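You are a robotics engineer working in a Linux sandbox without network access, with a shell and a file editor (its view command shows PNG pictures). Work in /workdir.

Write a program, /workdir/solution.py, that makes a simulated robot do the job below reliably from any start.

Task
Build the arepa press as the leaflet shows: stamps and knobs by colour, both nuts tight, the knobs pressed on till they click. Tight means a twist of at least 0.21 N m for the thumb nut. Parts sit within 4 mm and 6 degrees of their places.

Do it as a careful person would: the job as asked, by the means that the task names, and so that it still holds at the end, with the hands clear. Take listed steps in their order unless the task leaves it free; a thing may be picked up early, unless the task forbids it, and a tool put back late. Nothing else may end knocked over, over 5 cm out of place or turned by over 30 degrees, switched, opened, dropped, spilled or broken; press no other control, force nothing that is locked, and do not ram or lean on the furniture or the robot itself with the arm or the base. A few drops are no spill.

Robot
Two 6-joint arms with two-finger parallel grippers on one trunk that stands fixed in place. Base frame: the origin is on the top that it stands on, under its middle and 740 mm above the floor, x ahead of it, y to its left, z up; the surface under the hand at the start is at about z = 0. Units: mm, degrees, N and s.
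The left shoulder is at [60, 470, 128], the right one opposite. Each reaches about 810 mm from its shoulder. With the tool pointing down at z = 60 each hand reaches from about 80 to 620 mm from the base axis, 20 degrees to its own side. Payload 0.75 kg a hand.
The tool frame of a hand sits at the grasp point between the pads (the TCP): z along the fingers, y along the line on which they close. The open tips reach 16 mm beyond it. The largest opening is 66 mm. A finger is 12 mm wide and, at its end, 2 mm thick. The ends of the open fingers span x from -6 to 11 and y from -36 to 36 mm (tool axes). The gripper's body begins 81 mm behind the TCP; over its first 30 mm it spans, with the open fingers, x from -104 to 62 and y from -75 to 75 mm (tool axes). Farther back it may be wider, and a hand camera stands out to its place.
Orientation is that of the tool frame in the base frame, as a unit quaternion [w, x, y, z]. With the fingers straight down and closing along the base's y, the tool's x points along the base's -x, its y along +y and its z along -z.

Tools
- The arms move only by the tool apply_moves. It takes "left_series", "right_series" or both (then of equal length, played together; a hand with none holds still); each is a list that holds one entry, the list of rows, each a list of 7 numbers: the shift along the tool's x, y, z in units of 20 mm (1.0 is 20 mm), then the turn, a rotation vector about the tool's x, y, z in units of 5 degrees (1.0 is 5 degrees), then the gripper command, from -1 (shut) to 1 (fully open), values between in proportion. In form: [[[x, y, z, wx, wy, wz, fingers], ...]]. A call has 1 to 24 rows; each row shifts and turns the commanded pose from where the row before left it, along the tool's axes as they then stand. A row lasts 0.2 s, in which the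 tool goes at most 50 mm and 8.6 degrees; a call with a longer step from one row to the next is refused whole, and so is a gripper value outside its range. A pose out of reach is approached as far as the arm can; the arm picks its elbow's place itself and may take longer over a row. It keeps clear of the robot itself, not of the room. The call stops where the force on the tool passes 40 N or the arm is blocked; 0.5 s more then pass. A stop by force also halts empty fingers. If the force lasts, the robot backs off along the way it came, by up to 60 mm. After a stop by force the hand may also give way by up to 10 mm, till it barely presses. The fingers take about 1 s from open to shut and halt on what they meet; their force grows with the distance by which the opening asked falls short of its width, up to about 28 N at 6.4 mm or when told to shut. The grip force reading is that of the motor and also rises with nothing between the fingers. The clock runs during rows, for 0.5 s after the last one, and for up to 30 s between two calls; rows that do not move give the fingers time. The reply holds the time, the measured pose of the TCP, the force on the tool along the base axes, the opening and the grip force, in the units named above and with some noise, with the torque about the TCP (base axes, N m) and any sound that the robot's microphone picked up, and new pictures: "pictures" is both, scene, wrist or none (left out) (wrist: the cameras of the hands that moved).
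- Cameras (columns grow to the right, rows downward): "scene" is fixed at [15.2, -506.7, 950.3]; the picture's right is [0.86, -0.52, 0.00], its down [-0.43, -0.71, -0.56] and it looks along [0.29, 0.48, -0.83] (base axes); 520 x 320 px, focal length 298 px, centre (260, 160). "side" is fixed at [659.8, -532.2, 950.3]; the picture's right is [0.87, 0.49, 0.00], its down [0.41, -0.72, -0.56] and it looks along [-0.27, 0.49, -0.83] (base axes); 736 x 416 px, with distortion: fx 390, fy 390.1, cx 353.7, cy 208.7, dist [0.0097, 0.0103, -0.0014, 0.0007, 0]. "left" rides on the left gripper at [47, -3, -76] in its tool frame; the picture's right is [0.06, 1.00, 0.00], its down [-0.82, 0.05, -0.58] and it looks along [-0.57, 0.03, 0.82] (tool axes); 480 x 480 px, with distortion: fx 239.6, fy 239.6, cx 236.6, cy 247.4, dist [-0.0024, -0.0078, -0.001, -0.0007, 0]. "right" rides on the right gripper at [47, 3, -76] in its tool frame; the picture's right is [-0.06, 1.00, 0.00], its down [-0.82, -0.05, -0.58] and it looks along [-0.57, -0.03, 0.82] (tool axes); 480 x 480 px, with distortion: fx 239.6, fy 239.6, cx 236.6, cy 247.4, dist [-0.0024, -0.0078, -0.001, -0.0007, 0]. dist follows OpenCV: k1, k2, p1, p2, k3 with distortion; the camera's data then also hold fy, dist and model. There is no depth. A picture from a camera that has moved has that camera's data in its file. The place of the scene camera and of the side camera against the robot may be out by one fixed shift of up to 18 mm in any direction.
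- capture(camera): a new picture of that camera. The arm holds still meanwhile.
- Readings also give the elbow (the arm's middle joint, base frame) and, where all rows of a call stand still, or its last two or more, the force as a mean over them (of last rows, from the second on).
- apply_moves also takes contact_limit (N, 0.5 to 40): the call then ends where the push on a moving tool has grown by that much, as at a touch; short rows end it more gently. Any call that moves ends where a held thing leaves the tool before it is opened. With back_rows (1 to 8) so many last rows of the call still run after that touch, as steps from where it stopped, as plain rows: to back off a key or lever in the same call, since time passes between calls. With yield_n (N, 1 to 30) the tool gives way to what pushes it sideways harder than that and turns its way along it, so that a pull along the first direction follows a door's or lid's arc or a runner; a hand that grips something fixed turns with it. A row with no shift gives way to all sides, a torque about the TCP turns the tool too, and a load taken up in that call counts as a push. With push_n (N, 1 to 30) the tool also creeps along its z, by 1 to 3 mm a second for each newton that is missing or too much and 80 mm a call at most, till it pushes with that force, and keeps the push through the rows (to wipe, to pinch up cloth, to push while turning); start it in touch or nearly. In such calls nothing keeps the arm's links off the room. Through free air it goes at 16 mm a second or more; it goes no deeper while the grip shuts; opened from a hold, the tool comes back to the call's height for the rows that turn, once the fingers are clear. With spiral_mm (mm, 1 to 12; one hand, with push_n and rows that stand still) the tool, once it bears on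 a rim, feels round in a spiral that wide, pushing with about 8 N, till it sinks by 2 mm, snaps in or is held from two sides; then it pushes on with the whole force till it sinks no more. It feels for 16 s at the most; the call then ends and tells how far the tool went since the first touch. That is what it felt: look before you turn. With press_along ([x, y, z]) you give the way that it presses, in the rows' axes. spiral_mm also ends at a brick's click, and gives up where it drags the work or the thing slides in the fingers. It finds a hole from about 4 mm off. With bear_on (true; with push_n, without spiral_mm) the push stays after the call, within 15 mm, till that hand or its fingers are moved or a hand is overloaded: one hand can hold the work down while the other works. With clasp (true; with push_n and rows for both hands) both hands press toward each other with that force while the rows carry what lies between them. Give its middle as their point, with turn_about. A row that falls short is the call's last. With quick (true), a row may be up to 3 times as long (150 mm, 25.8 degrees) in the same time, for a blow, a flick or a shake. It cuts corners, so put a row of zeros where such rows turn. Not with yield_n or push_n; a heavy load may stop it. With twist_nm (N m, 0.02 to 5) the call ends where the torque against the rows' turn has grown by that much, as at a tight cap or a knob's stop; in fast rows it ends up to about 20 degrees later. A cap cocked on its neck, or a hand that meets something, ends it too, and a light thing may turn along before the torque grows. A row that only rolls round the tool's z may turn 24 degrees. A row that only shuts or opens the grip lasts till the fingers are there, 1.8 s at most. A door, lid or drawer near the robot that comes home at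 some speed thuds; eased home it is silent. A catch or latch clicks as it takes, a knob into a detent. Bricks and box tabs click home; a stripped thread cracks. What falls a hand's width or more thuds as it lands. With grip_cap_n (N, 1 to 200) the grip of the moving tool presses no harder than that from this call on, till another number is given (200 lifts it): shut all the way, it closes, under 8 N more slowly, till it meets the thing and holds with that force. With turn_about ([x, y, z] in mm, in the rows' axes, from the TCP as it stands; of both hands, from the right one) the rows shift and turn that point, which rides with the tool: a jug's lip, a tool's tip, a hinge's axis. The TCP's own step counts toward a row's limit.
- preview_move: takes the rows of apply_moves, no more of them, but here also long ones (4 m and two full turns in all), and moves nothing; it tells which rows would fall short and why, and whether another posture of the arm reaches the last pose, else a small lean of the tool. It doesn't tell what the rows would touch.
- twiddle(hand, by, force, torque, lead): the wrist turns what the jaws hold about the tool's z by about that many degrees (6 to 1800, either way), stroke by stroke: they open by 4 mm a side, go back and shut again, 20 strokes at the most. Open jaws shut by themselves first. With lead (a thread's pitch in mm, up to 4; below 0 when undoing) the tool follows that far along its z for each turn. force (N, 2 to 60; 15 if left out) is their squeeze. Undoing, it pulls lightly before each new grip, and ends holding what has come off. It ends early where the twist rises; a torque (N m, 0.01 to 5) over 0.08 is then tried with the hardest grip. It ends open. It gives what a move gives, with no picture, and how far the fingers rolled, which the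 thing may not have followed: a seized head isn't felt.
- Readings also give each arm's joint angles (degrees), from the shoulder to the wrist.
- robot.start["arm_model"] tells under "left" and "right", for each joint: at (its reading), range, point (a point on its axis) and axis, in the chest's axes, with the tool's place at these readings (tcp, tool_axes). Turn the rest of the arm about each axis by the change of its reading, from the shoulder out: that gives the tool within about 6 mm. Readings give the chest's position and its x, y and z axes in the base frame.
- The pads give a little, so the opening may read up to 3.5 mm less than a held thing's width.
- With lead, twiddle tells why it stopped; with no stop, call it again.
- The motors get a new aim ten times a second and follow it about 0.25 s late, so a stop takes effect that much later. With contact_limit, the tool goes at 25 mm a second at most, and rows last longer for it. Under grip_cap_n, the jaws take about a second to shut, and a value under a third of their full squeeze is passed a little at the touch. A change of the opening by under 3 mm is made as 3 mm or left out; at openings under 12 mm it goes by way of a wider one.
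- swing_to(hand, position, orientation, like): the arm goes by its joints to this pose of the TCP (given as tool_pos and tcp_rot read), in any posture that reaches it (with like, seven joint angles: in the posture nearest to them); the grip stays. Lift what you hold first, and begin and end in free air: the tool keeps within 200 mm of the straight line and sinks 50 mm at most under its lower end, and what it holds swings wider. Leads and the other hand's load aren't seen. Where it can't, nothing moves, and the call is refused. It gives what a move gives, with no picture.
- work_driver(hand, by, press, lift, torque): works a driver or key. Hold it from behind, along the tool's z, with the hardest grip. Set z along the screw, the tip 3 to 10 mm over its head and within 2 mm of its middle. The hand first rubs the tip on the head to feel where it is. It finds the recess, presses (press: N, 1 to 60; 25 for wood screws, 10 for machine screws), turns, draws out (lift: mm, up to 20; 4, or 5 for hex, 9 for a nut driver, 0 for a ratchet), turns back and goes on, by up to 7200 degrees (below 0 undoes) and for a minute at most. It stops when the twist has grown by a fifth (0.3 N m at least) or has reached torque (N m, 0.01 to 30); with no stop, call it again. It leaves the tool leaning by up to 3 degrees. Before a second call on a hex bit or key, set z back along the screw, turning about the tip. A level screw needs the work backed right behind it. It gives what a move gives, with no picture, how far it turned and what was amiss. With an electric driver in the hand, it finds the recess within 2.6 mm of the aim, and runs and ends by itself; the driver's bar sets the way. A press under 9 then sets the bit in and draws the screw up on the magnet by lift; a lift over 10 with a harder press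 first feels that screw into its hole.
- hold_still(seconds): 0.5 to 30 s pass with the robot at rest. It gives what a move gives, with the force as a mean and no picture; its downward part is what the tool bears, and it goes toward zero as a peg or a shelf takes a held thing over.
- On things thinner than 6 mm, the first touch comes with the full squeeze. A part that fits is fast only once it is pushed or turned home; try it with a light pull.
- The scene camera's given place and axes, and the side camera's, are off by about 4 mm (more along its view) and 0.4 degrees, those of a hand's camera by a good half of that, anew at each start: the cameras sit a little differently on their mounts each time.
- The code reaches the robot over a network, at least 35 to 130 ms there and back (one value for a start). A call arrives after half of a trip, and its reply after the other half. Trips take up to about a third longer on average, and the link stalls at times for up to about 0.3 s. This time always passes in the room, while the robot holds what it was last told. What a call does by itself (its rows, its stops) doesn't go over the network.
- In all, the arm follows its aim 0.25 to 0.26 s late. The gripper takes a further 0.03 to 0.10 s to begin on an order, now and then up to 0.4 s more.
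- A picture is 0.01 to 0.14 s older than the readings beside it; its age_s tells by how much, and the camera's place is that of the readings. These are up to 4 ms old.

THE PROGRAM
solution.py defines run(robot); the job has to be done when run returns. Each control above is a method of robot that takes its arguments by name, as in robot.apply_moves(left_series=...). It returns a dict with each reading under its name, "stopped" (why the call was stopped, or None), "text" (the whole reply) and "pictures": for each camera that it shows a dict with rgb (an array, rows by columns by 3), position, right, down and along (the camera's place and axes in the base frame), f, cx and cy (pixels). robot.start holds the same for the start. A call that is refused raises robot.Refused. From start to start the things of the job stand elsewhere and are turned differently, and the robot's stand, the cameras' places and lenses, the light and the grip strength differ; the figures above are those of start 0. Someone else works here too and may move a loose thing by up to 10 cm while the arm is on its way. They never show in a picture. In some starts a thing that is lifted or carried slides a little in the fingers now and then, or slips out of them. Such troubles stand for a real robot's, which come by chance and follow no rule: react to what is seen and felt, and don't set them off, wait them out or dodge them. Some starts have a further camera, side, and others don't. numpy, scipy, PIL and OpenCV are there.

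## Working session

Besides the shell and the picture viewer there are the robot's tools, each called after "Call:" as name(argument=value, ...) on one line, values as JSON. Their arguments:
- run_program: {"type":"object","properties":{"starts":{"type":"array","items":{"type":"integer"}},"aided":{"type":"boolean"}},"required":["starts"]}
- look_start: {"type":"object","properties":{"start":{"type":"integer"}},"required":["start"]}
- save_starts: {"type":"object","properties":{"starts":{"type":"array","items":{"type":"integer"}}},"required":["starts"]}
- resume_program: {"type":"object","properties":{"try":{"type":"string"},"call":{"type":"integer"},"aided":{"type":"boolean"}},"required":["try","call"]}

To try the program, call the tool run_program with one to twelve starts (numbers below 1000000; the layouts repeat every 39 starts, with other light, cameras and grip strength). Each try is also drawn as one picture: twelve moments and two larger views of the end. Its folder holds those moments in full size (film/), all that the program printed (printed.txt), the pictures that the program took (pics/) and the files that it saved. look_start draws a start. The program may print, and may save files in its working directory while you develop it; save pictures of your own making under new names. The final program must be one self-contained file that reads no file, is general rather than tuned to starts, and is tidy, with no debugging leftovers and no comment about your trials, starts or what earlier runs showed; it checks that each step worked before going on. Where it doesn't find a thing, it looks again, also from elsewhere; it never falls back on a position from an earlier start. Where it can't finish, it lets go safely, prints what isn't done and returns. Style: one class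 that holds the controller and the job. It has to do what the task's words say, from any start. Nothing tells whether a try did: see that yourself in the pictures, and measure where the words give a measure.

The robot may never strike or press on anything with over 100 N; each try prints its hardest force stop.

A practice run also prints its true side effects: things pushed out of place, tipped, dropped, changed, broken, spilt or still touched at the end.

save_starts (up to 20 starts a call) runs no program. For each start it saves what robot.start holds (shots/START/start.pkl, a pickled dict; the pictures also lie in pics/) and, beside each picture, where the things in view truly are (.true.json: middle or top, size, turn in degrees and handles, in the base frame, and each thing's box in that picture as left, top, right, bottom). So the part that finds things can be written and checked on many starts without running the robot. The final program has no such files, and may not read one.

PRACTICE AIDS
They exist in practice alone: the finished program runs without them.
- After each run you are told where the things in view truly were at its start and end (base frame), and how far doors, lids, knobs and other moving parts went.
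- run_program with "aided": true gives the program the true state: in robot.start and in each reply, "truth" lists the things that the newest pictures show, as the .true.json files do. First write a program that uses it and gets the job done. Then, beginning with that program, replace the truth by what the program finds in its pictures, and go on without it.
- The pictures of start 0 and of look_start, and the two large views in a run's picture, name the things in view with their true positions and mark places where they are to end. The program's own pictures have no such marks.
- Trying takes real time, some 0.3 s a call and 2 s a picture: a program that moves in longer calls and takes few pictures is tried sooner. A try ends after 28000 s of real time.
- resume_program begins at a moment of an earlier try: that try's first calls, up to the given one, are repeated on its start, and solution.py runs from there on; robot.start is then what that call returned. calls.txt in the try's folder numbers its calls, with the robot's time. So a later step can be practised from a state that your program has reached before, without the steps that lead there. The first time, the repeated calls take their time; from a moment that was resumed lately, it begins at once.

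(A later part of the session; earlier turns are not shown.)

```bash
cd /workdir && cat src/c_shapes.py
```

```text
# ---------------------------------------------------------------- shapes

PLATE_Z = 21.0
POCKET_X = (-108.0, -36.0, 36.0, 108.0)
POST_X = (-162.0, 162.0)
LABEL_Y = -42.05

BED_EDGES = (
    [(colour, *rectangle(x - 29.75, x + 29.75, LABEL_Y - 8.4, LABEL_Y + 8.4, PLATE_Z, 5)) for colour, x in zip(COLOURS, POCKET_X)]
    + [("any", *circle((x, 0, PLATE_Z), 29.0)) for x in POCKET_X]
    + [("any", *rectangle(-180, 180, -54, 50, PLATE_Z, 7))])


BRIDGE_SIZE = (360.0, 34.0, 12.0)
BRIDGE_HOLES = POST_X[:1] + POCKET_X + POST_X[1:]
BRIDGE_TOP = rectangle(-180, 180, -17, 17, 12, 6)
BRIDGE_EDGES = [("any", *BRIDGE_TOP)] + [("any", *circle((x, 0, 12), 6.0, 12)) for x in BRIDGE_HOLES]

LABEL_ROW = np.array([(x, LABEL_Y, PLATE_Z) for x in POCKET_X])
# The leaflet stands on a slope; its frame lies on the bench, in the middle of its foot. It shows four coloured discs.
LEAFLET_ROW = np.array([(x, 26.5, 46.0) for x in (47.0, 83.0, 119.0, 155.0)])
LEAFLET_HALF_WIDTH, LEAFLET_HEIGHT, LEAFLET_SLOPE = 212.0, 270.0, radians(60)
LEAFLET_EDGES = [(look, points @ rot_x(LEAFLET_SLOPE).T, directions @ rot_x(LEAFLET_SLOPE).T) for look, points, directions in
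                 [(colour, *circle((x, 53, 0), 11, 16)) for colour, x in zip(COLOURS, LEAFLET_ROW[:, 0])]
                 + [("any", *rectangle(-210, 211, 7, 309, 0, 25))]]

# The round parts, each as convex pieces given by (radius, height) steps. A part's frame is in the middle of its foot.
PROFILES = {
    "ring": [[(28, 0), (28, 28)]],
    "stamp": [[(24, 0), (24, 13), (23, 14)], [(10, 14), (10, 44)], [(5, 44), (5, 112)]],
    "sleeve": [[(12, 0), (12, 55)]],
    "nut": [[(9, 0), (9, 8)], [(15.7, 8), (15.7, 17), (15, 18)]],
    "knob": [[(16, 0), (16, 15)], [(19, 15), (19, 23), (13, 30)]],
}
BODIES = {kind: [np.vstack([circle((0, 0, z), r, 32)[0] for r, z in piece]) for piece in pieces] for kind, pieces in PROFILES.items()}
BODIES["bridge"] = [np.array(list(itertools.product((-180.0, 180.0), (-17.0, 17.0), (0.0, 12.0))))]
RING_MOUTH = circle((0, 0, 27.5), 25.6, 64)


def part_model(kind, colour):
    """The function that gives a part's edges in a view."""
    if kind == "ring":
        return lambda *_: [("hollow", *RING_MOUTH)]
    if kind == "bridge":
        return lambda *_: BRIDGE_EDGES
    pieces = BODIES[kind][:2]

    def outline(view, T):
        edges = []
        for piece in pieces:
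            points, directions = silhouette(view, T, piece)
            keep = np.ones(len(points), bool)
            for other in pieces:
                if other is not piece:
                    keep &= ~inside_outline(project(view, carry(T, other)), project(view, carry(T, points)))
            edges.append((colour or "dark", points[keep], directions[keep]))
        return [edge for edge in edges if len(edge[1])]

    return outline


def inside_outline(corners, uv):
    hull = cv2.convexHull(corners.astype(np.float32), clockwise=False)[:, 0]
    sides, to_point = np.roll(hull, -1, 0) - hull, uv[:, None] - hull
    return (sides[:, 0] * to_point[..., 1] - sides[:, 1] * to_point[..., 0] > -0.7 * norm(sides, axis=1)).all(1)


def finger_outline(opening, side):
    """Corners of one finger's outline in the tool frame: outer back, tip (three corners), inner back."""
    corners = np.array([(12.1, 13.1, -7.9), (7.4, 1.6, 17.1), (7.4, 0, 17.1), (-2.5, 0, 17), (-17.1, 4, -23)])
    return (corners + (0, opening / 2, 0)) * (1, side, 1)


def finger_edges(opening):
    edges = []
    for side in (1, -1):
        corners = finger_outline(opening, side)
        for i in (0, 2, 3):
            points, directions = segment(corners[i], corners[i + 1], norm(corners[i] - corners[i + 1]) / 14.5)
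            edges.append(("dark", points[2:-2], directions[2:-2] * side))
    return edges


def hide_fingers(view, tool, opening):
    for side in (1, -1):
        root = (np.array([(19.6, 31.5, -48), (-36, 9, -75), (-42, 120, -75), (14, 120, -27), (14, 25, -27)])
                + (0, opening / 2, 0)) * (1, side, 1)
        cover(view.free, view, carry(tool, np.vstack([finger_outline(opening, side), root[:3]])))
        cover(view.free, view, carry(tool, root))


# ---------------------------------------------------------------- finding things

def blobs(view, look, least):
    """Centre (px) and area of each patch with this look that lies clear of the fingers."""
    mask = (feature(view, look) > (-0.48 if look == "dark" else 0.2)).astype(np.uint8)
    mask = cv2.morphologyEx(mask, cv2.MORPH_CLOSE, np.ones((3, 3))) & view.free
    _, _, stats, centres = cv2.connectedComponentsWithStats(mask)
    return [(centre, area) for centre, area in zip(centres[1:], stats[1:, cv2.CC_STAT_AREA]) if area > least]


def colour_rows(view, marks):
    """Poses of a thing that bears a yellow, red, green and blue mark in a row, with the marks seen and their pixels."""
    spots = []
    for index, colour in enumerate(COLOURS):
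        points = [lift_pixel(view, centre, marks[0, 2]) for centre, _ in blobs(view, colour, 30)]
        spots.append([(index, point) for point in points if point is not None][:12])
    rows = []
    for row in itertools.chain(itertools.product(*spots), itertools.product(*spots[:3]), itertools.product(*spots[1:])):
        seen, points = marks[[index for index, _ in row]], np.array([point for _, point in row])
        x = seen[:, 0] - seen[:, 0].mean()
        along = x @ points / (x @ x)
        cost = norm(points - points.mean(0) - np.outer(x, along), axis=1).max() / np.ptp(x) * 3 + abs(norm(along) - 1)
        if cost < 0.6 and along[1] < -0.7 * norm(along):
            R = rot_z(atan2(along[1], along[0]))
            rows.append(SimpleNamespace(cost=cost - 0.1 * len(row), pose=pose(points.mean(0) - R @ seen.mean(0), R),
                                        marks=seen, pixels=project(view, points)))
    return sorted(rows, key=lambda row: row.cost)


def find_bed(view):
    """Looks for the bed by its labels, without trust in the camera's pose. Returns its pose in this view, or None."""
    pivot, spread = view.camera[:3, 3], spread_of(10, 3)
    for row in colour_rows(view, LABEL_ROW)[:3]:
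        def misses(step):
            seen = project(view, carry(nudged(row.pose, step * spread, pivot), row.marks))
            return np.r_[(seen - row.pixels).ravel() / 2, step]

        guess = nudged(row.pose, least_squares(misses, np.zeros(6), loss="soft_l1").x * spread, pivot)
        bed = fit_bed(view, guess, spread, 8)
        if bed is not None:
            return bed
    return None


def fit_bed(view, guess, spread, reach):
    """The bed as this view has it, or None. What that tells about the arm is kept with the view."""
    pivot = view.camera[:3, 3]
    rough = fit_pose([view], guess, lambda *_: BED_EDGES[:4], spread, (reach, reach, 0.6 * reach), pivot)
    fit = fit_pose([view], guess, lambda *_: BED_EDGES, spread, (0.7 * reach, 3, 2, 1.5), pivot, rough.pose)
    view.bed_fit = fit
    if fit.count * fit.support < 50 or fit.support < 0.7:
        return None
    doubt = inv(fit.information / 4 + np.diag(spread_of(100, 30) ** -2.0)) + np.diag(spread_of(0.6, 0.15) ** 2)
    view.fix = SimpleNamespace(hand=view.hand, joints=view.joints, mount=view.mount, root=np.linalg.cholesky(inv(doubt)).T,
                               camera_in_bed=inv(fit.pose) @ view.camera)
    return fit.pose


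def find_leaflet(views, bed):
    """The leaflet's pose from its row of coloured discs, or None."""
    rows = [row for view in views for row in colour_rows(view, LEAFLET_ROW)[:3] if carry(inv(bed), row.pose[:3, 3])[1] > 70]
    fits = []
    for row in sorted(rows, key=lambda row: row.cost)[:8]:
        discs = carry(row.pose, LEAFLET_ROW.mean(0))
        near = [view for view in views if norm(view.camera[:3, 3] - discs) < 480]
        fits.append(fit_pose(near, row.pose, lambda *_: LEAFLET_EDGES, spread_of((15, 15, 0.1), (0.01, 0.01, 4)), (10, 8, 5, 3), discs))
    best = max(fits, key=lambda fit: fit.support, default=None)
    return best.pose if best and best.support > 0.35 else None


def ring_spots(view):
    """Places on the bench where this view shows a dark hollow as wide as a ring."""
    x, y = view.camera[:2, 3]
    grid = level_grid(x - 400, x + 400, y - 400, y + 400, 27.5, 2.0)
    uv = project(view, grid)
    hollow, seen = sample(feature(view, "hollow"), uv), visible(view.free, uv)
    slopes = np.gradient(hollow)
    size = np.hypot(*slopes) + 0.04
    offsets = np.mgrid[-15:16, -15:16] * 2.0
    radius = np.hypot(*offsets) + 1e-6
    band = np.exp(-((radius - 25.0) / 1.5) ** 2)
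    score = sum(cv2.filter2D(slope / size * seen, -1, -offset / radius * band / band.sum()) for slope, offset in zip(slopes, offsets))
    return [grid[i, j] * (1, 1, 0) for i, j in np.argwhere((score > 0.22) & (score == cv2.dilate(score, np.ones((15, 15)))))]


def blob_spots(view, kind, colour):
    """Places on the bench where this view shows a patch of the part's colour and about its size."""
    body, spots = BODIES[kind][0] if kind == "stamp" else np.vstack(BODIES[kind]), []
    for centre, area in blobs(view, colour or "dark", 40):
        point = lift_pixel(view, centre, np.ptp(body[:, 2]) / 2 + 2 * (kind == "stamp"))
        if point is not None and norm(point - view.camera[:3, 3]) < 520:
            outline = cv2.convexHull(project(view, body + point * (1, 1, 0)).astype(np.float32))
            if 0.4 < area / cv2.contourArea(outline) < 1.9:
                spots.append(point * (1, 1, 0))
    return spots


def sight_part(view, kind, colour, spot, spread=(6, 6, 1.0), reach_mm=5.0):
    """Fits a round part that stands upright near the spot. The result's quality is near 1 for a true find."""
    model = part_model(kind, colour)
    reach = float(np.clip(reach_mm * view.focal[0] / norm(spot - view.camera[:3, 3]), 3, 12))
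    fit = fit_pose([view], pose(spot), model, spread_of(spread, 0.2), (reach, 0.6 * reach, 2.5, 2))
    fit.share = fit.count / sum(len(edge[1]) for edge in model(view, fit.pose))
    fit.quality = fit.support * min(1.0, 0.3 + fit.share)
    return fit


def find_round_parts(views, kind, colour, allowed):
    """All upright parts of one kind on the bench, best first, as (score, position). allowed(spot) screens places."""
    groups = []
    for view in views:
        for spot in ring_spots(view) if kind == "ring" else blob_spots(view, kind, colour):
            if not allowed(spot):
                continue
            fit = sight_part(view, kind, colour, spot)
            if fit.quality > 0.6:
                group = next((group for group in groups if norm(group[0][1] - fit.pose[:3, 3]) < 16), None)
                if group is None:
                    groups.append(group := [])
                group.append((fit.quality ** 4 * min(fit.count, 60) / 60, fit.pose[:3, 3] * (1, 1, 0)))
    found = [(max(score for score, _ in group) + 0.1 * sum(score for score, _ in group),
              np.average([spot for _, spot in group], axis=0, weights=[score ** 3 for score, _ in group])) for group in groups]
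    return sorted(found, key=lambda item: -item[0])


def find_bridge(views, allowed):
    """The bridge, as the longest band of steel on the bench, fitted in all views; None if there is none."""
    cell = 3.0
    grid = level_grid(-60, 720, -510, 510, 18.0, cell)
    total, weight = np.zeros(grid.shape[:2]), np.full(grid.shape[:2], 1e-3)
    for view in views:
        uv, steel = project(view, grid), feature(view, "steel")
        near = visible(view.free, uv) * np.clip(2 - norm(grid - view.camera[:3, 3], axis=-1) / 300, 0, 1)
        total += near * np.clip(sample(steel, uv) - np.median(steel[:190:4, ::4]), -0.1, 0.3)
        weight += near
    evidence = (total / weight * allowed(grid)).astype(np.float32)
    x, y = np.mgrid[-66:67, -66:67] * cell
    best = (0.0, None)
    for yaw in np.radians(np.arange(-180, 0, 2)):
        along, across = abs(x * cos(yaw) + y * sin(yaw)), abs(y * cos(yaw) - x * sin(yaw))
        bar, around = (along < 180) & (across < 16), (along < 195) & (across < 33)
        score = cv2.filter2D(evidence, -1, (bar / bar.sum() - (around & ~bar) / (around & ~bar).sum()).astype(np.float32),
                             borderType=cv2.BORDER_CONSTANT)
        if score.max() > best[0]:
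            best = (score.max(), pose(grid.reshape(-1, 3)[score.argmax()] - 12 * UP, rot_z(yaw)))
    if best[0] < 0.06:
        return None
    fits = [fit_bridge(views, raised(best[1], height) @ pose(R=rot_x(radians(roll))), spread_of(6, 3))
            for height, roll in ((-6, 0), (6, 0), (0, 22), (0, -22))]
    fit = max(fits, key=lambda fit: fit.support)
    return fit if fit.support > 0.45 else None


def fit_bridge(views, guess, spread):
    views = [view for view in views if norm(view.camera[:3, 3] - guess[:3, 3]) < 480]
    rough = fit_pose(views, guess, lambda *_: [("steel", *BRIDGE_TOP)], spread, (8, 6, 4))
    return fit_pose(views, guess, lambda *_: BRIDGE_EDGES, spread, (3, 2, 2), start=rough.pose)


def find_clutter(views):
    """Points of the middle of the bench at which all views see something other than its bare top."""
    grid = level_grid(60, 640, -330, 330, 6.0, 6.0).reshape(-1, 3)
    bare = np.zeros(len(grid), bool)
    for view in views:
        shade = feature(view, "hollow")
        sharp = cv2.dilate(np.hypot(*np.gradient(cv2.GaussianBlur(shade, (0, 0), 0.8))), np.ones((9, 9)))
        uv = project(view, grid)
        bare |= visible(view.free, uv) & (norm(grid - view.camera[:3, 3], axis=1) < 430) & (sample(sharp, uv) < 0.025)
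    return grid[~bare]


def calibrate(arms, fixes):
    """Sets the errors of both arms so that all their sights of the bed agree; returns the bed's pose."""
    count = len(ERROR_SIZE)

    def unpack(x):
        errors = {hand: x[3 + i * count:3 + (i + 1) * count] * ERROR_SIZE for i, hand in enumerate(arms)}
        return pose((x[0], x[1], 0), rot_z(x[2] / 200)), errors

    def misses(x, trust):
        bed, errors = unpack(x)
        out = [x[3:]]
        for fix, weight in zip(fixes, trust):
            camera = true_pose(arms[fix.hand], fix.joints, errors[fix.hand]) @ fix.mount
            out.append(weight * fix.root @ step_between(bed @ fix.camera_in_bed, camera, camera[:3, 3]))
        return np.concatenate(out)

    middle = np.median([true_pose(arms[fix.hand], fix.joints) @ fix.mount @ inv(fix.camera_in_bed) for fix in fixes], axis=0)
    x = np.r_[middle[:2, 3], heading(middle) * 200, np.concatenate([arm.error / ERROR_SIZE for arm in arms.values()])]
    trust = np.ones(len(fixes))
    for _ in range(3):
        x = least_squares(misses, x, args=(trust,), max_nfev=4).x
        left = misses(x, np.ones(len(fixes)))[2 * count:].reshape(-1, 6)
        trust = 1 / (1 + (left ** 2).sum(1) / 25)
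    bed, errors = unpack(x)
    for hand, arm in arms.items():
        arm.error = errors[hand]
    arm.misses = left
    return bed


LEAST_SCORE = {"ring": 0.6, "stamp": 0.25, "knob": 0.25, "sleeve": 0.25, "nut": 0.3}


def new_part(kind, colour, where):
    """A part on the map. Its slot is the x of its place on the bed, once it is fitted there."""
    return SimpleNamespace(kind=kind, colour=colour, pose=where, slot=None, in_hand=None)
```

```bash
cd /workdir && cat src/d_plan.py src/e_move.py
```

```text
# ---------------------------------------------------------------- room to move

PINCH = np.array([2.5, 0.0, 8.0])  # the middle of the pads, in the tool frame
TRAVEL_Z = 178.0  # hands and loads travel above this height
ROBOT_COLUMNS = [(-20.0, 0.0, 62.0, 2000.0), (60.0, 470.0, 80.0, 190.0), (60.0, -470.0, 80.0, 190.0)]

# Per kind of part: the height of the grip on it, its width there, how wide the fingers open for it,
# and the heights over the bench at which its foot meets its place and comes to rest.
HANDLING = {
    "ring": SimpleNamespace(grip_z=20.0, width=56.0, opening=66.0, entry=PLATE_Z, seat=17.0),
    "stamp": SimpleNamespace(grip_z=84.0, width=10.0, opening=36.0, entry=45.0, seat=17.0),
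    "sleeve": SimpleNamespace(grip_z=42.0, width=24.0, opening=44.0, entry=104.0, seat=PLATE_Z),
    "bridge": SimpleNamespace(grip_z=11.0, width=34.0, opening=52.0, entry=129.0, seat=76.0),
    "nut": SimpleNamespace(grip_z=14.0, width=31.0, opening=50.0, entry=104.0, seat=88.0),
    "knob": SimpleNamespace(grip_z=20.0, width=38.0, opening=56.0, entry=129.0, seat=116.0),
}


def box_skin(x0, x1, y0, y1, z0, z1, spacing=13.0):
    """Points on the faces of a box."""
    axes = [np.linspace(a, b, 2 + int((b - a) / spacing)) for a, b in ((x0, x1), (y0, y1), (z0, z1))]
    points = np.array(list(itertools.product(*axes)))
    return points[((points == points.min(0)) | (points == points.max(0))).any(1)]


HAND_BODY = np.vstack([box_skin(-30, 30, -75, 75, -120, -81), box_skin(30, 62, -24, 24, -98, -75),
                       box_skin(-104, -30, -48, 48, -130, -100, 16)] + [circle((0, 0, z), 45, 12)[0] for z in (-160, -190, -220)])
FINGER = np.vstack([box_skin(x0, x1, 0, thickness, z, z, 9) for z, x0, x1, thickness in (
    (17, -3, 8, 2), (5, -7, 10, 7), (-8, -12, 13, 13), (-20, -17, 16, 19), (-32, -21, 20, 27), (-44, -25, 25, 36),
    (-56, -28, 28, 42), (-68, -28, 28, 42))])


def hand_points(opening):
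    finger = FINGER + (0, opening / 2, 0)
    return np.vstack([finger, finger * (1, -1, 1), HAND_BODY])


def part_points(kind):
    return box_skin(-180, 180, -17, 17, 0, 12, 20) if kind == "bridge" else np.vstack(BODIES[kind])[::4]


def make_room(bed, leaflet, parts, floor=0.0):
    """What stands higher than the floor, as upright cylinders (x, y, radius, top) and boxes (frame, half size, top)."""
    cylinders, boxes = list(ROBOT_COLUMNS), []
    if bed is not None:
        cylinders += [(*carry(bed, (x, 0, 0))[:2], 4.0, 104.0) for x in POST_X]
        boxes.append((inv(bed @ pose((0, -2, 0))), (182, 54), PLATE_Z))
    for part in parts:
        if part.kind == "bridge":
            level = pose(part.pose[:3, 3], rot_z(heading(part.pose)))
            boxes.append((inv(level), (180, 18), carry(part.pose, BODIES["bridge"][0])[:, 2].max()))
        else:
            cylinders += [(*part.pose[:2, 3], max(r for r, _ in piece), part.pose[2, 3] + piece[-1][1]) for piece in PROFILES[part.kind]]
    return SimpleNamespace(cylinders=np.array([c for c in cylinders if c[3] > floor + 2]), boxes=[b for b in boxes if b[2] > floor + 2],
                           leaflet=None if leaflet is None else inv(leaflet))


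def clearance(room, points):
    """Each point's distance from the nearest thing in the room."""
    x, y, radius, top = room.cylinders.T
    aside = np.hypot(points[:, :1] - x, points[:, 1:2] - y) - radius
    gaps = [np.hypot(np.maximum(aside, 0), np.maximum(points[:, 2:] - top, 0)).min(1)]
    for frame, half, top in room.boxes:
        aside = np.maximum(abs(carry(frame, points)[:, :2]) - half, 0)
        gaps.append(np.hypot(norm(aside, axis=1), np.maximum(points[:, 2] - top, 0)))
    if room.leaflet is not None:
        x, y, z = carry(room.leaflet, points).T
        off_face = np.maximum(z * cos(LEAFLET_SLOPE) - y * sin(LEAFLET_SLOPE), z - LEAFLET_HEIGHT)
        gaps.append(np.hypot(np.maximum(off_face, 0), np.maximum(abs(x) - LEAFLET_HALF_WIDTH, 0)))
    return np.min(gaps, axis=0)


def reach_cost(arm, a):
    """Zero for an easy posture, growing toward full stretch, infinite beyond what the arm does well."""
    if a is None or a[2] < radians(17) or a[4] < radians(12) or (a < arm.low + 0.07).any() or (a > arm.high - 0.07).any():
        return np.inf
    return (max(0.0, 50 - degrees(a[2])) / 12) ** 2


def higher(arm, a):
    """The posture some 18 mm above a: straight up, or by the shoulder where the arm would stretch too far."""
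    tool = forward(arm, a)
    straight = inverse(arm, raised(tool, 18))
    if straight is not None and straight[2] > radians(38):
        return straight
    return a - np.eye(6)[1] * 18 / norm(tool[:2, 3] - arm.shoulder[:2])


def climb(arm, a, points, room=None):
    """Postures from a upward, till the points (tool frame) are at travelling height and clear of the room."""
    path = [a]
    while len(path) < 16:
        world = carry(true_pose(arm, path[-1]), points)
        if world[:, 2].min() >= TRAVEL_Z and (room is None or clearance(room, world).min() > 20):
            break
        path.append(higher(arm, path[-1]))
    return path


def straight(arm, start, end, spacing=10.0):
    """Postures along a straight line between two tool poses, without the first; those out of reach are left out."""
    step = step_between(start, end, start[:3, 3])
    count = max(1, int(np.ceil(norm(step[:3]) / spacing)))
    path = [readings_for(arm, nudged(start, step * i / count, start[:3, 3])) for i in range(1, count + 1)]
    return [a for a in path if a is not None and a[2] > radians(9)]


def azimuth_deg(arm, point):
    return degrees(atan2(point[1] - arm.shoulder[1], point[0] - arm.shoulder[0]))


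def grip_pose(kind, part_pose, yaw_deg, lean_deg):
    """The tool's pose when it holds the part; the yaw counts from the part's own x axis."""
    R = pointing_down(yaw_deg, lean_deg)
    return part_pose @ pose(UP * HANDLING[kind].grip_z - R @ PINCH, R)


def backed_off(tool, distance=62.0):
    return tool @ pose((0, 0, -distance))


def best_grip(arm, room, kind, part_pose, lean_deg, rise, bound=np.inf):
    """The cheapest way to come at a part, or its place, with this lean: (cost, yaw). The part must rise straight by rise."""
    ahead = azimuth_deg(arm, part_pose[:3, 3]) - degrees(heading(part_pose))
    yaws = [0.0, 180.0, -180.0, 360.0] if kind == "bridge" else [ahead + turn for turn in range(-105, 106, 15)]
    options = []
    for yaw in yaws:
        tool = grip_pose(kind, part_pose, yaw, lean_deg)
        stops = [readings_for(arm, T) for T in (tool, raised(tool, rise / 2), raised(tool, rise), backed_off(tool, 30), backed_off(tool))]
        cost = max(reach_cost(arm, a) for a in stops) + ((yaw - ahead) / 70) ** 2
        options.append((cost, yaw, stops))
    best, points = (bound, None), hand_points(HANDLING[kind].opening)
    for cost, yaw, stops in sorted(options, key=lambda option: option[0]):
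        if cost >= best[0]:
            break
        stops += climb(arm, stops[2], points)[2::2] + climb(arm, stops[4], points)[2::2]
        gaps = np.min([clearance(room, carry(true_pose(arm, a), points)) for a in stops], axis=0)
        gap = min(gaps[:2 * len(FINGER)].min() + 4, gaps[2 * len(FINGER):].min())
        cost += np.inf if gap < 7 else (max(0.0, 20 - gap) / 5) ** 2
        if cost < best[0]:
            best = (cost, yaw)
    return best if best[1] is not None else (np.inf, None)


def viewpoint(arm, target, turn_deg=0.0, height=205.0, least_lean=0):
    """A posture, with the fingers at this height, from which the camera sees the target well; or None."""
    yaw = azimuth_deg(arm, target) + turn_deg
    for lean in range(least_lean, 46, 5):
        R, gaze = pointing_down(yaw, lean), pointing_down(yaw, lean + 9)[:, 2]
        camera = R @ (47, 0, -76)
        a = readings_for(arm, pose(target + gaze * (height + camera[2] - target[2]) / gaze[2] - camera, R))
        if reach_cost(arm, a) < 2:
            return a
    return None


# ---------------------------------------------------------------- the controller and the job

HANDS = ("right", "left")
SIDE = {"left": 1, "right": -1}
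FRICTION_LAG = np.radians([0.08, 0.70, 0.33, 0.28, 0.27, 0.15])  # how far each joint stops short of its aim
SHOULDER = np.eye(6)[1]

# Poses of the left tool as (x, y, z, yaw, lean); the right hand mirrors them.
PARKED = (290, 470, 270, -10, 0)
SURVEY = [(300, 500, 270, 0, 0), (440, 510, 250, 0, 10), (540, 400, 235, 0, 25), (460, 300, 250, 0, 10), (330, 280, 280, 0, 0),
          (170, 320, 290, 0, -5), (70, 215, 280, -70, -5), (160, 100, 260, -30, 0), (290, 70, 240, 10, 15)]
# Views for the left hand as (x and y on the bed, turn, height, least lean).
BED_VIEWS = [(-20, -15, 50, 215, 10), (-20, -15, -35, 235, 0), (-60, -15, 10, 200, 25), (-100, 130, 30, 215, 10), (30, 150, 30, 230, 20)]


class PressBuilder:
    """Moves the two arms, keeps a map of the bench, and builds the press."""

    def __init__(self, robot):
        self.robot, self.reply = robot, robot.start
        chest = np.round(robot.start["chest position"])
        self.arms = {hand: make_arm(robot.start["arm_model"][hand], chest) for hand in HANDS}
        self.lag = {hand: np.zeros(6) for hand in HANDS}
        self.fingers = {hand: 1.0 for hand in HANDS}
        self.camera_shift = {hand: np.eye(4) for hand in HANDS}
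        self.bed = self.leaflet = self.held = self.busy_hand = self.clutter = None
        self.parts, self.fixes = [], []

    # ------------------------------------------------------------ moving

    def joints(self, hand):
        return read_joints(self.arms[hand], self.reply, hand)

    def tool(self, hand):
        return true_pose(self.arms[hand], self.joints(hand))

    def opening(self, hand):
        return self.reply[hand + "_opening"]

    def play(self, hand, steps, **options):
        """Sends steps of the commanded pose (tool axes); returns why the robot stopped early, or None."""
        rows = [[*map(float, np.r_[step[:3] / 20, np.degrees(step[3:]) / 5]), self.fingers[hand]] for step in steps]
        for first in range(0, len(rows), 24):
            self.reply = self.robot.apply_moves(**{hand + "_series": [rows[first:first + 24]]}, **{"pictures": "none", **options})
            if self.reply["stopped"]:
                self.lag[hand] = np.zeros(6)
                return self.reply["stopped"]
        return None

    def drive(self, hand, path, pace=36.0, **options):
        """Takes the joints through these readings, aiming past each by what friction holds back."""
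        arm, at, lag = self.arms[hand], self.joints(hand), self.lag[hand]
        aim, leg, steps = at + lag, np.zeros(6), []
        for goal in path:
            move = np.where(abs(goal - at) > radians(0.04), goal - at, 0.0)
            leg = np.where(move * leg < 0, move, leg + move)
            lag = np.where(move != 0, np.sign(move) * FRICTION_LAG, lag)
            steps += self.steps_between(arm, aim, goal + lag, pace)
            at, aim = goal, goal + lag
        stopped = self.play(hand, steps + [np.zeros(6)], **options)
        if not stopped:
            stuck_lag = np.clip(aim - self.joints(hand), -4 * FRICTION_LAG, 4 * FRICTION_LAG)
            self.lag[hand] = np.where(abs(leg) > radians(0.6), lag, stuck_lag)
        return stopped

    @staticmethod
    def steps_between(arm, start, end, pace):
        for count in itertools.count(1):
            poses = [forward(arm, start + (end - start) * i / count) for i in range(count + 1)]
            steps = [step_between(np.eye(4), inv(A) @ B, np.zeros(3)) for A, B in zip(poses, poses[1:])]
            if all(norm(step[:3]) <= pace and norm(step[3:]) <= radians(7.5) for step in steps):
                return steps

    def glide(self, hand, tool, spacing=20.0, **options):
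        """Moves the tool straight to a pose."""
        return self.drive(hand, straight(self.arms[hand], self.tool(hand), tool, spacing), **options)

    def room(self, without=None, floor=0.0):
        others = [part for part in self.parts if part is not without and part is not self.held]
        return make_room(self.bed, self.leaflet, others, floor)

    def travel(self, hand, goal):
        """Goes up, across and down to a posture. The other hand is parked first."""
        if self.busy_hand not in (None, hand):
            self.park(self.busy_hand)
        self.busy_hand = hand
        arm, room, points = self.arms[hand], self.room(), hand_points(self.opening(hand))
        if self.held:
            points = np.vstack([points, carry(self.held.in_hand, part_points(self.held.kind))])
        up, down = climb(arm, self.joints(hand), points), climb(arm, goal, points)[::-1]
        count = len(self.steps_between(arm, up[-1], down[0], 32.0))
        across = [climb(arm, up[-1] + (down[0] - up[-1]) * i / count, points, room)[-1] for i in range(count + 1)]
        stopped = self.drive(hand, up[2::2] + up[-1:] + across + down[:1] + down[2:-1:2] + [goal])
        if stopped:
            raise RuntimeError(f"the {hand} hand was stopped on its way: {stopped}")

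    def posture(self, hand, x, y, z, yaw, lean):
        return readings_for(self.arms[hand], pose((x, y * SIDE[hand], z), pointing_down(yaw * SIDE[hand], lean)))

    def park(self, hand):
        self.busy_hand = hand
        self.travel(hand, self.posture(hand, *PARKED))
        self.busy_hand = None

    def set_fingers(self, hand, opening):
        self.fingers[hand] = float(np.clip(opening / 33 - 1, -1, 1))
        self.play(hand, [np.zeros(6)] * 2)

    def line_up(self, hand, tool, gap, point, tolerance):
        """Comes to rest about gap mm above a pose, such that the shoulder alone takes a point of the tool there.

        Friction forbids small moves, so each try backs all joints off and brings them in again the same way.
        Returns by how much the point will miss sideways."""
        arm = self.arms[hand]
        there = readings_for(arm, tool)
        if there is None:
            raise RuntimeError("the place is out of reach")
        goal = there - SHOULDER * gap / norm(tool[:2, 3] - arm.shoulder[:2])
        below = readings_for(arm, raised(tool, -5))
        back = np.where(below < there, 1.0, -1.0) * np.radians([0.7, 2.0, 0.9, 1.0, 1.2, 1.0])
        for attempt in range(6):
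            self.drive(hand, [goal + back, goal + back / 2, goal])
            miss = carry(self.lowered(hand, point, carry(tool, point)[2])[1], point) - carry(tool, point)
            self.note("line_up", miss, np.degrees(self.joints(hand) - goal))
            if norm(miss) < tolerance * (1 + 0.15 * attempt):
                break
        return norm(miss)

    def lowered(self, hand, point, height):
        """The posture and tool pose at which the shoulder alone has brought a point of the tool to this height."""
        arm, a = self.arms[hand], self.joints(hand)
        for _ in range(3):
            at = carry(true_pose(arm, a), point)
            a = a + SHOULDER * (at[2] - height) / norm(at[:2] - arm.shoulder[:2])
        return a, true_pose(arm, a)

    # ------------------------------------------------------------ seeing

    def see(self, hand):
        self.play(hand, [np.zeros(6)], pictures="wrist")
        view = make_view(self.reply["pictures"][hand], read_pose(self.reply, hand))
        view.hand, view.joints, view.opening, view.fix = hand, self.joints(hand), self.opening(hand), None
        view.given_mount = view.mount
        self.situate(view)
        hide_fingers(view, view.tool, view.opening)
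        return view

    def situate(self, view):
        view.mount = self.camera_shift[view.hand] @ view.given_mount
        view.tool = true_pose(self.arms[view.hand], view.joints)
        view.camera = view.tool @ view.mount

    def look_at(self, hand, target, **manner):
        """A view of a point from travelling height, or None if this hand can't get one."""
        a = viewpoint(self.arms[hand], np.asarray(target, float), **manner)
        if a is None:
            return None
        self.travel(hand, a)
        return self.see(hand)

    def find_camera(self, hand, views):
        """Learns from the outline of the open fingers where the camera truly sits on the hand."""
        fits = []
        for view in views:
            bare = SimpleNamespace(**{**vars(view), "camera": view.given_mount, "free": np.ones_like(view.free)})
            fits.append(fit_pose([bare], np.eye(4), lambda *_: finger_edges(view.opening), spread_of(2.5, 0.01), (14, 9, 6, 4, 2)))
        best = sorted(fits, key=lambda fit: -fit.support)[:5]
        self.camera_shift[hand] = pose(-np.median([fit.pose[:3, 3] for fit in best], axis=0))
        for view in views:
            self.situate(view)

    def learn_from(self, views):
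        """Calibrates the arms with all sights of the bed, these included."""
        for second_pass in (False, True):
            fixes = self.fixes + [view.fix for view in views if view.fix]
            if fixes:
                self.bed = calibrate(self.arms, fixes)
            for view in views:
                self.situate(view)
                if not second_pass and not view.fix and any(fix.hand == view.hand for fix in fixes):
                    fit_bed(view, self.bed, spread_of(4, 1), 8)
        self.fixes = fixes

    def survey(self):
        """Looks over the whole bench with both hands and calibrates them on the bed. Returns the views."""
        all_views = []
        self.park("left")
        for hand in HANDS:
            views = []
            for place in SURVEY:
                self.travel(hand, self.posture(hand, *place))
                views.append(self.see(hand))
            self.find_camera(hand, views)
            beds = [bed for bed in map(find_bed, views) if bed is not None]
            rough = beds[-1] if beds else self.bed if self.bed is not None else pose((400, 0, 0), rot_z(-pi / 2))
            for x, y, turn, height, lean in BED_VIEWS:
                target = carry(rough, (x * SIDE[hand], y, 0)) * (1, 1, 0)
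                view = self.look_at(hand, target, turn_deg=turn * SIDE[hand], height=height, least_lean=lean)
                if view:
                    find_bed(view)
                    views.append(view)
            if sum(view.fix is not None for view in views) < 2:
                raise RuntimeError("the bed was not found")
            self.learn_from(views)
            all_views += views
        for view in all_views:
            self.situate(view)
        return all_views

    def on_open_bench(self, points):
        """Which of these points lie clear of the bed, the leaflet and the robot."""
        on_bed = carry(inv(self.bed), points)
        free = (abs(on_bed[..., 0]) > 188) | (abs(on_bed[..., 1] + 2) > 60)
        if self.leaflet is not None:
            on_leaflet = carry(inv(self.leaflet), points)
            free &= (abs(on_leaflet[..., 0]) > LEAFLET_HALF_WIDTH) | (on_leaflet[..., 1] < -5)
        for x, y, radius, _ in ROBOT_COLUMNS:
            free &= np.hypot(points[..., 0] - x, points[..., 1] - y) > radius + 10
        return free

    def take_stock(self, views):
        """Adds the parts that these views show to the map, as far as they are still missing from it."""
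        if self.leaflet is None:
            self.leaflet = find_leaflet(views, self.bed)
        if not self.stock("bridge"):
            fit = find_bridge(views, self.on_open_bench)
            if fit:
                self.parts.append(new_part("bridge", None, fit.pose))
        for kind, colour, needed in ([(kind, colour, 1) for kind in ("stamp", "knob") for colour in COLOURS]
                                     + [("ring", None, 4), ("sleeve", None, 2), ("nut", None, 2)]):
            for score, spot in find_round_parts(views, kind, colour, self.is_vacant) if len(self.stock(kind, colour)) < needed else []:
                if score > LEAST_SCORE[kind] and len(self.stock(kind, colour)) < needed and self.is_vacant(spot):
                    self.parts.append(new_part(kind, colour, pose(spot)))

    def stock(self, kind, colour=None):
        return [part for part in self.parts if (part.kind, part.colour) == (kind, colour)]

    def is_vacant(self, spot, without=None):
        """Whether a part not yet on the map could stand at this spot."""
        return bool(self.on_open_bench(spot)) and clearance(self.room(without), spot[None])[0] > 6
```

```bash
cd /workdir && cat src/f_job.py src/z_dev.py dv.py ov.py
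```

```text
    # ------------------------------------------------------------ choosing grips

    def place_of(self, kind, slot):
        return self.bed @ pose((slot, 0, HANDLING[kind].seat))

    def grips(self, part, where, rise, floor):
        """For each hand and lean that can take or leave the part there: (cost, yaw)."""
        room = self.room(part, floor)
        options = {(hand, lean): best_grip(self.arms[hand], room, part.kind, where, lean, rise) for hand in HANDS for lean in LEANS}
        return {key: option for key, option in options.items() if option[1] is not None}

    def plan(self, part, slot):
        """How to carry a part toward its place: straight there, or first to a spot from which that goes better."""
        manner, place = HANDLING[part.kind], self.place_of(part.kind, slot)
        takes = self.grips(part, part.pose, 15.0, part.pose[2, 3] if part.kind != "bridge" else 0.0)
        leaves = self.grips(part, place, manner.entry - manner.seat + 14, max(manner.seat, PLATE_Z))
        best = self.pair(part, takes, leaves, place)
        if takes and leaves and (best is None or best.cost > RELAY_COST):
            for spot in self.relay_spots(part, min(takes, key=takes.get)[0], min(leaves, key=leaves.get)[0]):
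                at_spot = self.grips(part, spot, 15.0, 0.0)
                first, second = self.pair(part, takes, at_spot, spot), self.pair(part, at_spot, leaves, place)
                if first and second and (best is None or first.cost + second.cost + RELAY_COST < best.cost):
                    best = SimpleNamespace(**{**vars(first), "cost": first.cost + second.cost + RELAY_COST, "final": False})
        if best is None:
            raise RuntimeError(f"no way was found to carry the {part.kind}")
        return best

    @staticmethod
    def pair(part, takes, leaves, where):
        plans = [SimpleNamespace(cost=takes[key][0] + leaves[key][0] + (key[1] / 16) ** 2, hand=key[0], lean=key[1],
                                 take_yaw=takes[key][1], leave_yaw=leaves[key][1], where=where, final=True)
                 for key in takes if key in leaves]
        return min(plans, key=lambda plan: plan.cost, default=None)

    def relay_spots(self, part, giver, taker):
        """A few bare spots, well apart, that both hands reach easily."""
        if part.kind == "bridge":
            return []
        spots = level_grid(110, 600, -280, 290, 0.0, 14.0).reshape(-1, 3)
        radius = max(r for piece in PROFILES[part.kind] for r, _ in piece)
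        gaps = np.minimum(clearance(self.room(part), spots), [norm(self.clutter[:, :2] - spot[:2], axis=1).min() + 10 for spot in spots])
        far = np.max([norm(spots[:, :2] - self.arms[hand].shoulder[:2], axis=1) for hand in (giver, taker)], axis=0)
        costs = np.maximum(far, 470) + 1.5 * np.maximum(radius + 60 - gaps, 0)
        chosen = []
        for index in np.argsort(costs):
            if gaps[index] > radius + 20 and all(norm(spots[index] - other) > 60 for other in chosen):
                chosen.append(spots[index])
        return [pose(spot) for spot in chosen[:4]]

    # ------------------------------------------------------------ taking and leaving

    def refind(self, part, view):
        """Updates a loose part from a view; False if the view doesn't show it near its last place."""
        if part.kind == "bridge":
            fit = fit_bridge([view], part.pose, spread_of((5, 5, 1.5), 1))
            if fit.support > 0.6:
                part.pose = fit.pose
            return fit.support > 0.6
        fit = sight_part(view, part.kind, part.colour, part.pose[:3, 3] * (1, 1, 0), (6, 6, 2))
        self.note("refind", fit.pose[:3, 3] - part.pose[:3, 3], fit.quality)
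        if fit.quality > 0.6:
            part.pose = pose(fit.pose[:3, 3])
        return fit.quality > 0.6

    def search(self, part):
        """Finds a part that is not where it was: first close by, then over the whole bench."""
        self.parts = [other for other in self.parts if other is not part]
        last = part.pose[:3, 3] * (1, 1, 0)
        hand = min(HANDS, key=lambda hand: norm(last - self.arms[hand].shoulder))
        views, count = [], len(self.parts)
        for shift in ((0, 0), (-90, 0), (90, 0), (0, 90), (0, -90)):
            view = self.look_at(hand, last + (*shift, 0), height=250.0)
            views += [view] if view else []
            self.take_stock(views)
            if len(self.parts) > count:
                return
        self.take_stock(self.survey())

    def take(self, part, plan):
        """Looks at the part from close by and lifts it. False if it isn't there or isn't held."""
        hand, arm, manner = plan.hand, self.arms[plan.hand], HANDLING[part.kind]
        self.fingers[hand] = manner.opening / 33 - 1
        self.travel(hand, readings_for(arm, backed_off(grip_pose(part.kind, part.pose, plan.take_yaw, plan.lean))))
        if not self.refind(part, self.see(hand)):
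            self.search(part)
            return False
        grip = grip_pose(part.kind, part.pose, plan.take_yaw, plan.lean)
        self.glide(hand, backed_off(grip, 14))
        self.line_up(hand, grip, 2.0, PINCH, 1.5)
        self.note("before grip", step_between(grip, self.tool(hand), grip[:3, 3]) * [1, 1, 1, 57, 57, 57])
        self.set_fingers(hand, 0)
        tool = self.tool(hand)
        self.note("gripped", self.opening(hand), self.reply[hand + "_gripper_force"])
        part.in_hand = inv(tool) @ part.pose @ pose(R=rot_z(radians(plan.take_yaw)))
        part.in_hand[1, 3] = -part.in_hand[1, 2] * manner.grip_z
        if abs(self.opening(hand) - manner.width + 1) < 4:
            self.held = part
            self.glide(hand, raised(tool, 20))
            return True
        self.let_go(hand, manner.opening)
        return False

    def let_go(self, hand, opening):
        self.held = None
        self.set_fingers(hand, opening)
        self.glide(hand, backed_off(self.tool(hand)))

    def local_bed(self, view):
        """The bed's pose as it lies in this view, which takes out what is left of the arm's error here."""
        clear = SimpleNamespace(**{**vars(view), "free": view.free.copy()})
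        for part in self.parts:
            if part is self.held or part.slot is not None:
                where = view.tool @ part.in_hand if part is self.held else part.pose
                for body in BODIES[part.kind]:
                    cover(clear.free, view, carry(where, body), 5)
        bed = fit_bed(clear, self.bed, spread_of(2.5, 0.4), 7)
        self.note("bed", clear.bed_fit.count, clear.bed_fit.support, step_between(self.bed, clear.bed_fit.pose, view.tool[:3, 3]) * [1, 1, 1, 57, 57, 57])
        return self.bed if bed is None else bed

    def check_hold(self, part, view):
        """Measures where the held part sits in the fingers."""
        nominal = view.tool @ part.in_hand
        bare = SimpleNamespace(**{**vars(view), "camera": inv(view.tool) @ view.camera})
        fit = fit_pose([bare], part.in_hand, part_model(part.kind, part.colour), spread_of((3, 0.7, 2), (0.7, 2.5, 0.3)), (12, 8, 5, 3, 2), PINCH)
        self.note("hold", fit.count, fit.support, step_between(part.in_hand, fit.pose, part.in_hand[:3, 3]) * [1, 1, 1, 57, 57, 57])
        self.show(view, part, view.tool @ fit.pose)
        if fit.support > 0.5:
            part.in_hand = fit.pose

    def insert(self, part, plan, slot):
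        hand, arm, manner = plan.hand, self.arms[plan.hand], HANDLING[part.kind]

        def tool_at(bed, height):
            return bed @ pose((slot, 0, height), rot_z(radians(plan.leave_yaw))) @ inv(part.in_hand)

        self.travel(hand, readings_for(arm, tool_at(self.bed, manner.entry + 14)))
        view = self.see(hand)
        bed = self.local_bed(view)
        self.check_hold(part, view)
        foot = part.in_hand[:3, 3]
        self.line_up(hand, tool_at(bed, manner.entry), 5.0, foot, 0.6)
        self.note("lined", carry(inv(bed), carry(self.tool(hand), foot)) - (slot, 0, 0))
        entered, tool = self.lowered(hand, foot, manner.entry - 6)
        self.drive(hand, [entered], pace=6.0)
        self.note("entered", carry(inv(bed), carry(self.tool(hand), foot)) - (slot, 0, 0), self.reply[hand + "_contact_force"])
        self.glide(hand, tool_at(bed, manner.seat - 4), pace=12.0)
        self.note("down", carry(inv(bed), carry(self.tool(hand), foot)) - (slot, 0, 0), self.reply[hand + "_contact_force"])
        self.let_go(hand, manner.opening)
        part.pose, part.slot = self.place_of(part.kind, slot), slot
        view = self.see(hand)
        bed = self.local_bed(view)
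        fit = fit_pose([view], bed @ inv(self.bed) @ part.pose, part_model(part.kind, part.colour), spread_of(3, 2), (10, 6, 4, 3, 2))
        self.note("seated", fit.count, fit.support, carry(inv(bed), fit.pose[:3, 3]) - (slot, 0, 0), tilt_deg(inv(bed) @ fit.pose))
        self.show(view, part, fit.pose)

    def set_down(self, part, plan):
        hand, arm = plan.hand, self.arms[plan.hand]
        tool = plan.where @ pose(R=rot_z(radians(plan.leave_yaw))) @ inv(part.in_hand)
        self.travel(hand, readings_for(arm, raised(tool, 15)))
        self.glide(hand, raised(tool, -4), pace=8.0)
        self.let_go(hand, HANDLING[part.kind].opening)
        part.pose = plan.where

    def fit_part(self, kind, colour, slot):
        for _ in range(6):
            loose = [part for part in self.stock(kind, colour) if part.slot is None]
            if not loose:
                raise RuntimeError(f"no {kind} was found")
            part = min(loose, key=lambda part: abs(carry(inv(self.bed), part.pose[:3, 3])[0] - 4 * slot))
            plan = self.plan(part, slot)
            self.note("PLAN", kind, colour, slot, part.pose[:3, 3], plan.hand, plan.lean, round(plan.cost, 1), plan.final)
            view = self.look_at(plan.hand, part.pose[:3, 3])
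            if view and not self.refind(part, view):
                self.search(part)
            elif self.take(part, plan):
                if plan.final:
                    self.insert(part, plan, slot)
                    return
                self.set_down(part, plan)
        raise RuntimeError(f"the {kind} could not be fitted")

    def prepare(self):
        views = self.survey()
        self.take_stock(views)
        self.clutter = find_clutter(views)

    def build(self):
        self.prepare()
        for step in STEPS:
            self.fit_part(*step)


LEANS = (0, 10, 20, 28, 35)
RELAY_COST = 4.0
STEPS = ([("ring", None, x) for x in POCKET_X] + [("stamp", colour, x) for colour, x in zip(COLOURS, POCKET_X)]
         + [("sleeve", None, x) for x in POST_X] + [("bridge", None, 0.0)] + [("nut", None, x) for x in POST_X]
         + [("knob", colour, x) for colour, x in zip(COLOURS, POCKET_X)])

import pickle, os, traceback, time
from PIL import Image
np.set_printoptions(suppress=True,precision=1,linewidth=200)
class Proxy:
    def __init__(s,r): s.r=r; s.start=r.start; s.Refused=r.Refused; s.log=[]; s.n=0; s.truth={}
    def __getattr__(s,k):
        def f(**a):
            o=getattr(s.r,k)(**a); s.n+=1
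            s.log.append((k,a,{x:y for x,y in o.items() if x!='pictures'}))
            if o.get('truth'): s.truth=o['truth']
            extra=[l for l in o['text'].split('\n') if any(w in l.lower() for w in('sound','reach','heard','click','thud'))]
            if o.get('stopped') or extra: print('   !!',s.n,k,o.get('stopped'),extra)
            return o
        return f
class Dev(PressBuilder):
    k=0
    def note(s,*a): print('  ',s.robot.n,*[round(float(x),2) if isinstance(x,(float,np.floating)) else x for x in a])
    def show(s,view,part,T):
        im=cv2.resize(np.clip(view.rgb,0,255).astype(np.uint8),None,fx=1,fy=1)
        for look,p,uv,n in edges_in_view(view,T,part_model(part.kind,part.colour)(view,T)):
            for u in uv: cv2.circle(im,(int(round(u[0])),int(round(u[1]))),0,(255,0,255),-1)
        cv2.putText(im,f'{s.robot.n} {part.kind}',(3,14),0,.5,(255,0,0),1); Image.fromarray(im).save(f'v{s.robot.n:04d}.png')
        B=[t for t in s.robot.truth if 'bed' in t['name']]
        if B:
            B=pose(B[0]['centre'],rot_z(radians(B[0]['yaw'])))@pose((0,2,-52)); c=carry(inv(s.bed),T[:3,3])
            for t in s.robot.truth:
                p=carry(inv(B),t['centre'])
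                if part.kind in t['name'] and norm((p-c)[:2])<30: print('      true',p[:2],t['foot_top_z'],t['tilt'],round(t['yaw']-degrees(heading(B))) if part.kind=='bridge' else '')
    def situate(s,v): super().situate(v)
    def see(s,hand):
        v=super().see(hand); v.n=s.robot.n; return v
    def save(s,i):
        d={k:v for k,v in vars(s).items() if k not in('robot','reply')}; d['step']=i; d['n']=s.robot.n
        pickle.dump(d,open(f'state{i:02d}.pkl','wb')); print('STATE',i,'call',s.robot.n,'t',s.reply['time_s'])
def run(robot):
    P=Proxy(robot)
    try:
        if RESUME:
            d=pickle.load(open(RESUME,'rb')); b=Dev.__new__(Dev); b.robot=P; b.reply=robot.start; first=d.pop('step'); P.n=d.pop('n'); vars(b).update(d)
        else:
            b=Dev(P); b.prepare(); first=0
            print([(p.kind,p.colour,p.pose[:3,3].round()) for p in b.parts if VERBOSE],len(b.parts),b.leaflet is not None,len(b.fixes))
        for i in range(first,LAST):
            b.save(i); b.fit_part(*STEPS[i])
        b.save(LAST); AFTER(b)
    except Exception: traceback.print_exc(file=__import__('sys').stdout)
    pickle.dump((robot.start,P.log),open('log.pkl','wb'))
RESUME=None; LAST=17; VERBOSE=False
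def AFTER(b): pass
"offline helpers"
import pickle, sys, time, glob
from PIL import Image
open('/workdir/tmp/all.py','w').write(''.join(open(f).read() for f in sorted(glob.glob('/workdir/src/[a-f]_*.py')))); exec(compile(open('/workdir/tmp/all.py').read(),'/workdir/tmp/all.py','exec'))
np.set_printoptions(suppress=True,precision=2,linewidth=200)
def sheet(ims, cols, fn='tmp/a.png', scale=1):
    h=max(i.shape[0] for i in ims); w=max(i.shape[1] for i in ims); cols=min(cols,len(ims))
    S=np.zeros(((len(ims)+cols-1)//cols*h,cols*w,3),np.uint8)
    for k,i in enumerate(ims): S[k//cols*h:k//cols*h+i.shape[0],k%cols*w:k%cols*w+i.shape[1]]=np.clip(i,0,255)
    if scale!=1: S=cv2.resize(S,None,fx=scale,fy=scale,interpolation=cv2.INTER_CUBIC if scale>1 else cv2.INTER_AREA)
    Image.fromarray(S).save(fn)
def draw(view,T,edges,k=1,im=None,col=(255,0,255),mask=None):
    if im is None: im=cv2.resize(np.clip(view.rgb,0,255).astype(np.uint8),None,fx=k,fy=k,interpolation=cv2.INTER_CUBIC)
    for look,p,uv,n in edges_in_view(view,T,edges):
        for u in ((uv+.5)*k-.5): cv2.circle(im,(int(round(u[0])),int(round(u[1]))),0 if k<2 else 1,col,-1)
    return im
def mount_shift(st,h):
    v=make_view(st['pictures'][h],read_pose(st,h)); v.camera=v.mount
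    f=fit_pose([v],np.eye(4),lambda *_:finger_edges(st[h+'_opening']),spread_of(2.5,.01),(14,9,6,4,2),v.mount[:3,3])
    return inv(f.pose),f.support
def view_of(S,o,h):
    v=make_view(o['pictures'][h],read_pose(o,h)); v.mount=S.shift[h]@v.mount; v.hand=h; v.joints=read_joints(S.arms[h],o,h)
    v.tool=true_pose(S.arms[h],v.joints); v.camera=v.tool@v.mount; v.opening=o[h+'_opening']; hide_fingers(v,v.tool,v.opening); v.fix=None; return v
def setup(st,L,verbose=False):
    S=SimpleNamespace(arms={h:make_arm(st['arm_model'][h],np.array([0,0,128.])) for h in('left','right')},shift={},st=st,L=L)
    for h in S.arms:
        S.shift[h],sup=mount_shift(st,h)
        if verbose: print('mount',S.shift[h][:3,3],round(sup,2),end=' ')
    S.V=V=[view_of(S,o,h) for h,T,tag,o in L if tag=='survey']
    for v in V:
        find_bed(v)
    n0=sum(v.fix is not None for v in V)
    for it in range(2):
        S.bed=calibrate(S.arms,[v.fix for v in V if v.fix])
        for v in V: v.tool=true_pose(S.arms[v.hand],v.joints); v.camera=v.tool@v.mount
        if it==0:
            for v in V: v.fix=None; fit_bed(v,S.bed,spread_of(3,.6),7)
    if verbose: print(n0,' '.join(f'{v.bed_fit.count}:{v.bed_fit.support*100:.0f}' for v in V))
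    return S
def truth_in(S):
    "true things in my frame"
    tr=S.st['truth'][0]; B=pose(tr['centre'],rot_z(radians(tr['yaw'])))@pose((0,2,-52)); D=S.bed@inv(B)
    return [(t['name'],carry(D,t['centre']),t) for t in S.st['truth']]
def top(v,T,z,w,k,img=None):
    X,Y=np.meshgrid(np.arange(-w,w,1/k),np.arange(w,-w,-1/k)); return sample(v.rgb if img is None else img,project(v,carry(T,np.stack([X,Y,z+0*X],-1))),cv2.INTER_CUBIC)
def survey_of(s):
    st,L=pickle.load(open(f'runs/007_start{s}/log.pkl','rb')); return setup(st,L)
import sys,glob,numpy as np
from dv import sheet,Image
d=glob.glob(f'runs/{sys.argv[1]}*')[0]; F=sorted(glob.glob(d+'/v*.png'))
if len(sys.argv)>2: F=[f for f in F if int(f[-8:-4]) in map(int,sys.argv[2:])]
sheet([np.array(Image.open(f))[:340] for f in F],4 if len(F)>6 else 3,scale=1 if len(F)>6 else 1.3)
```

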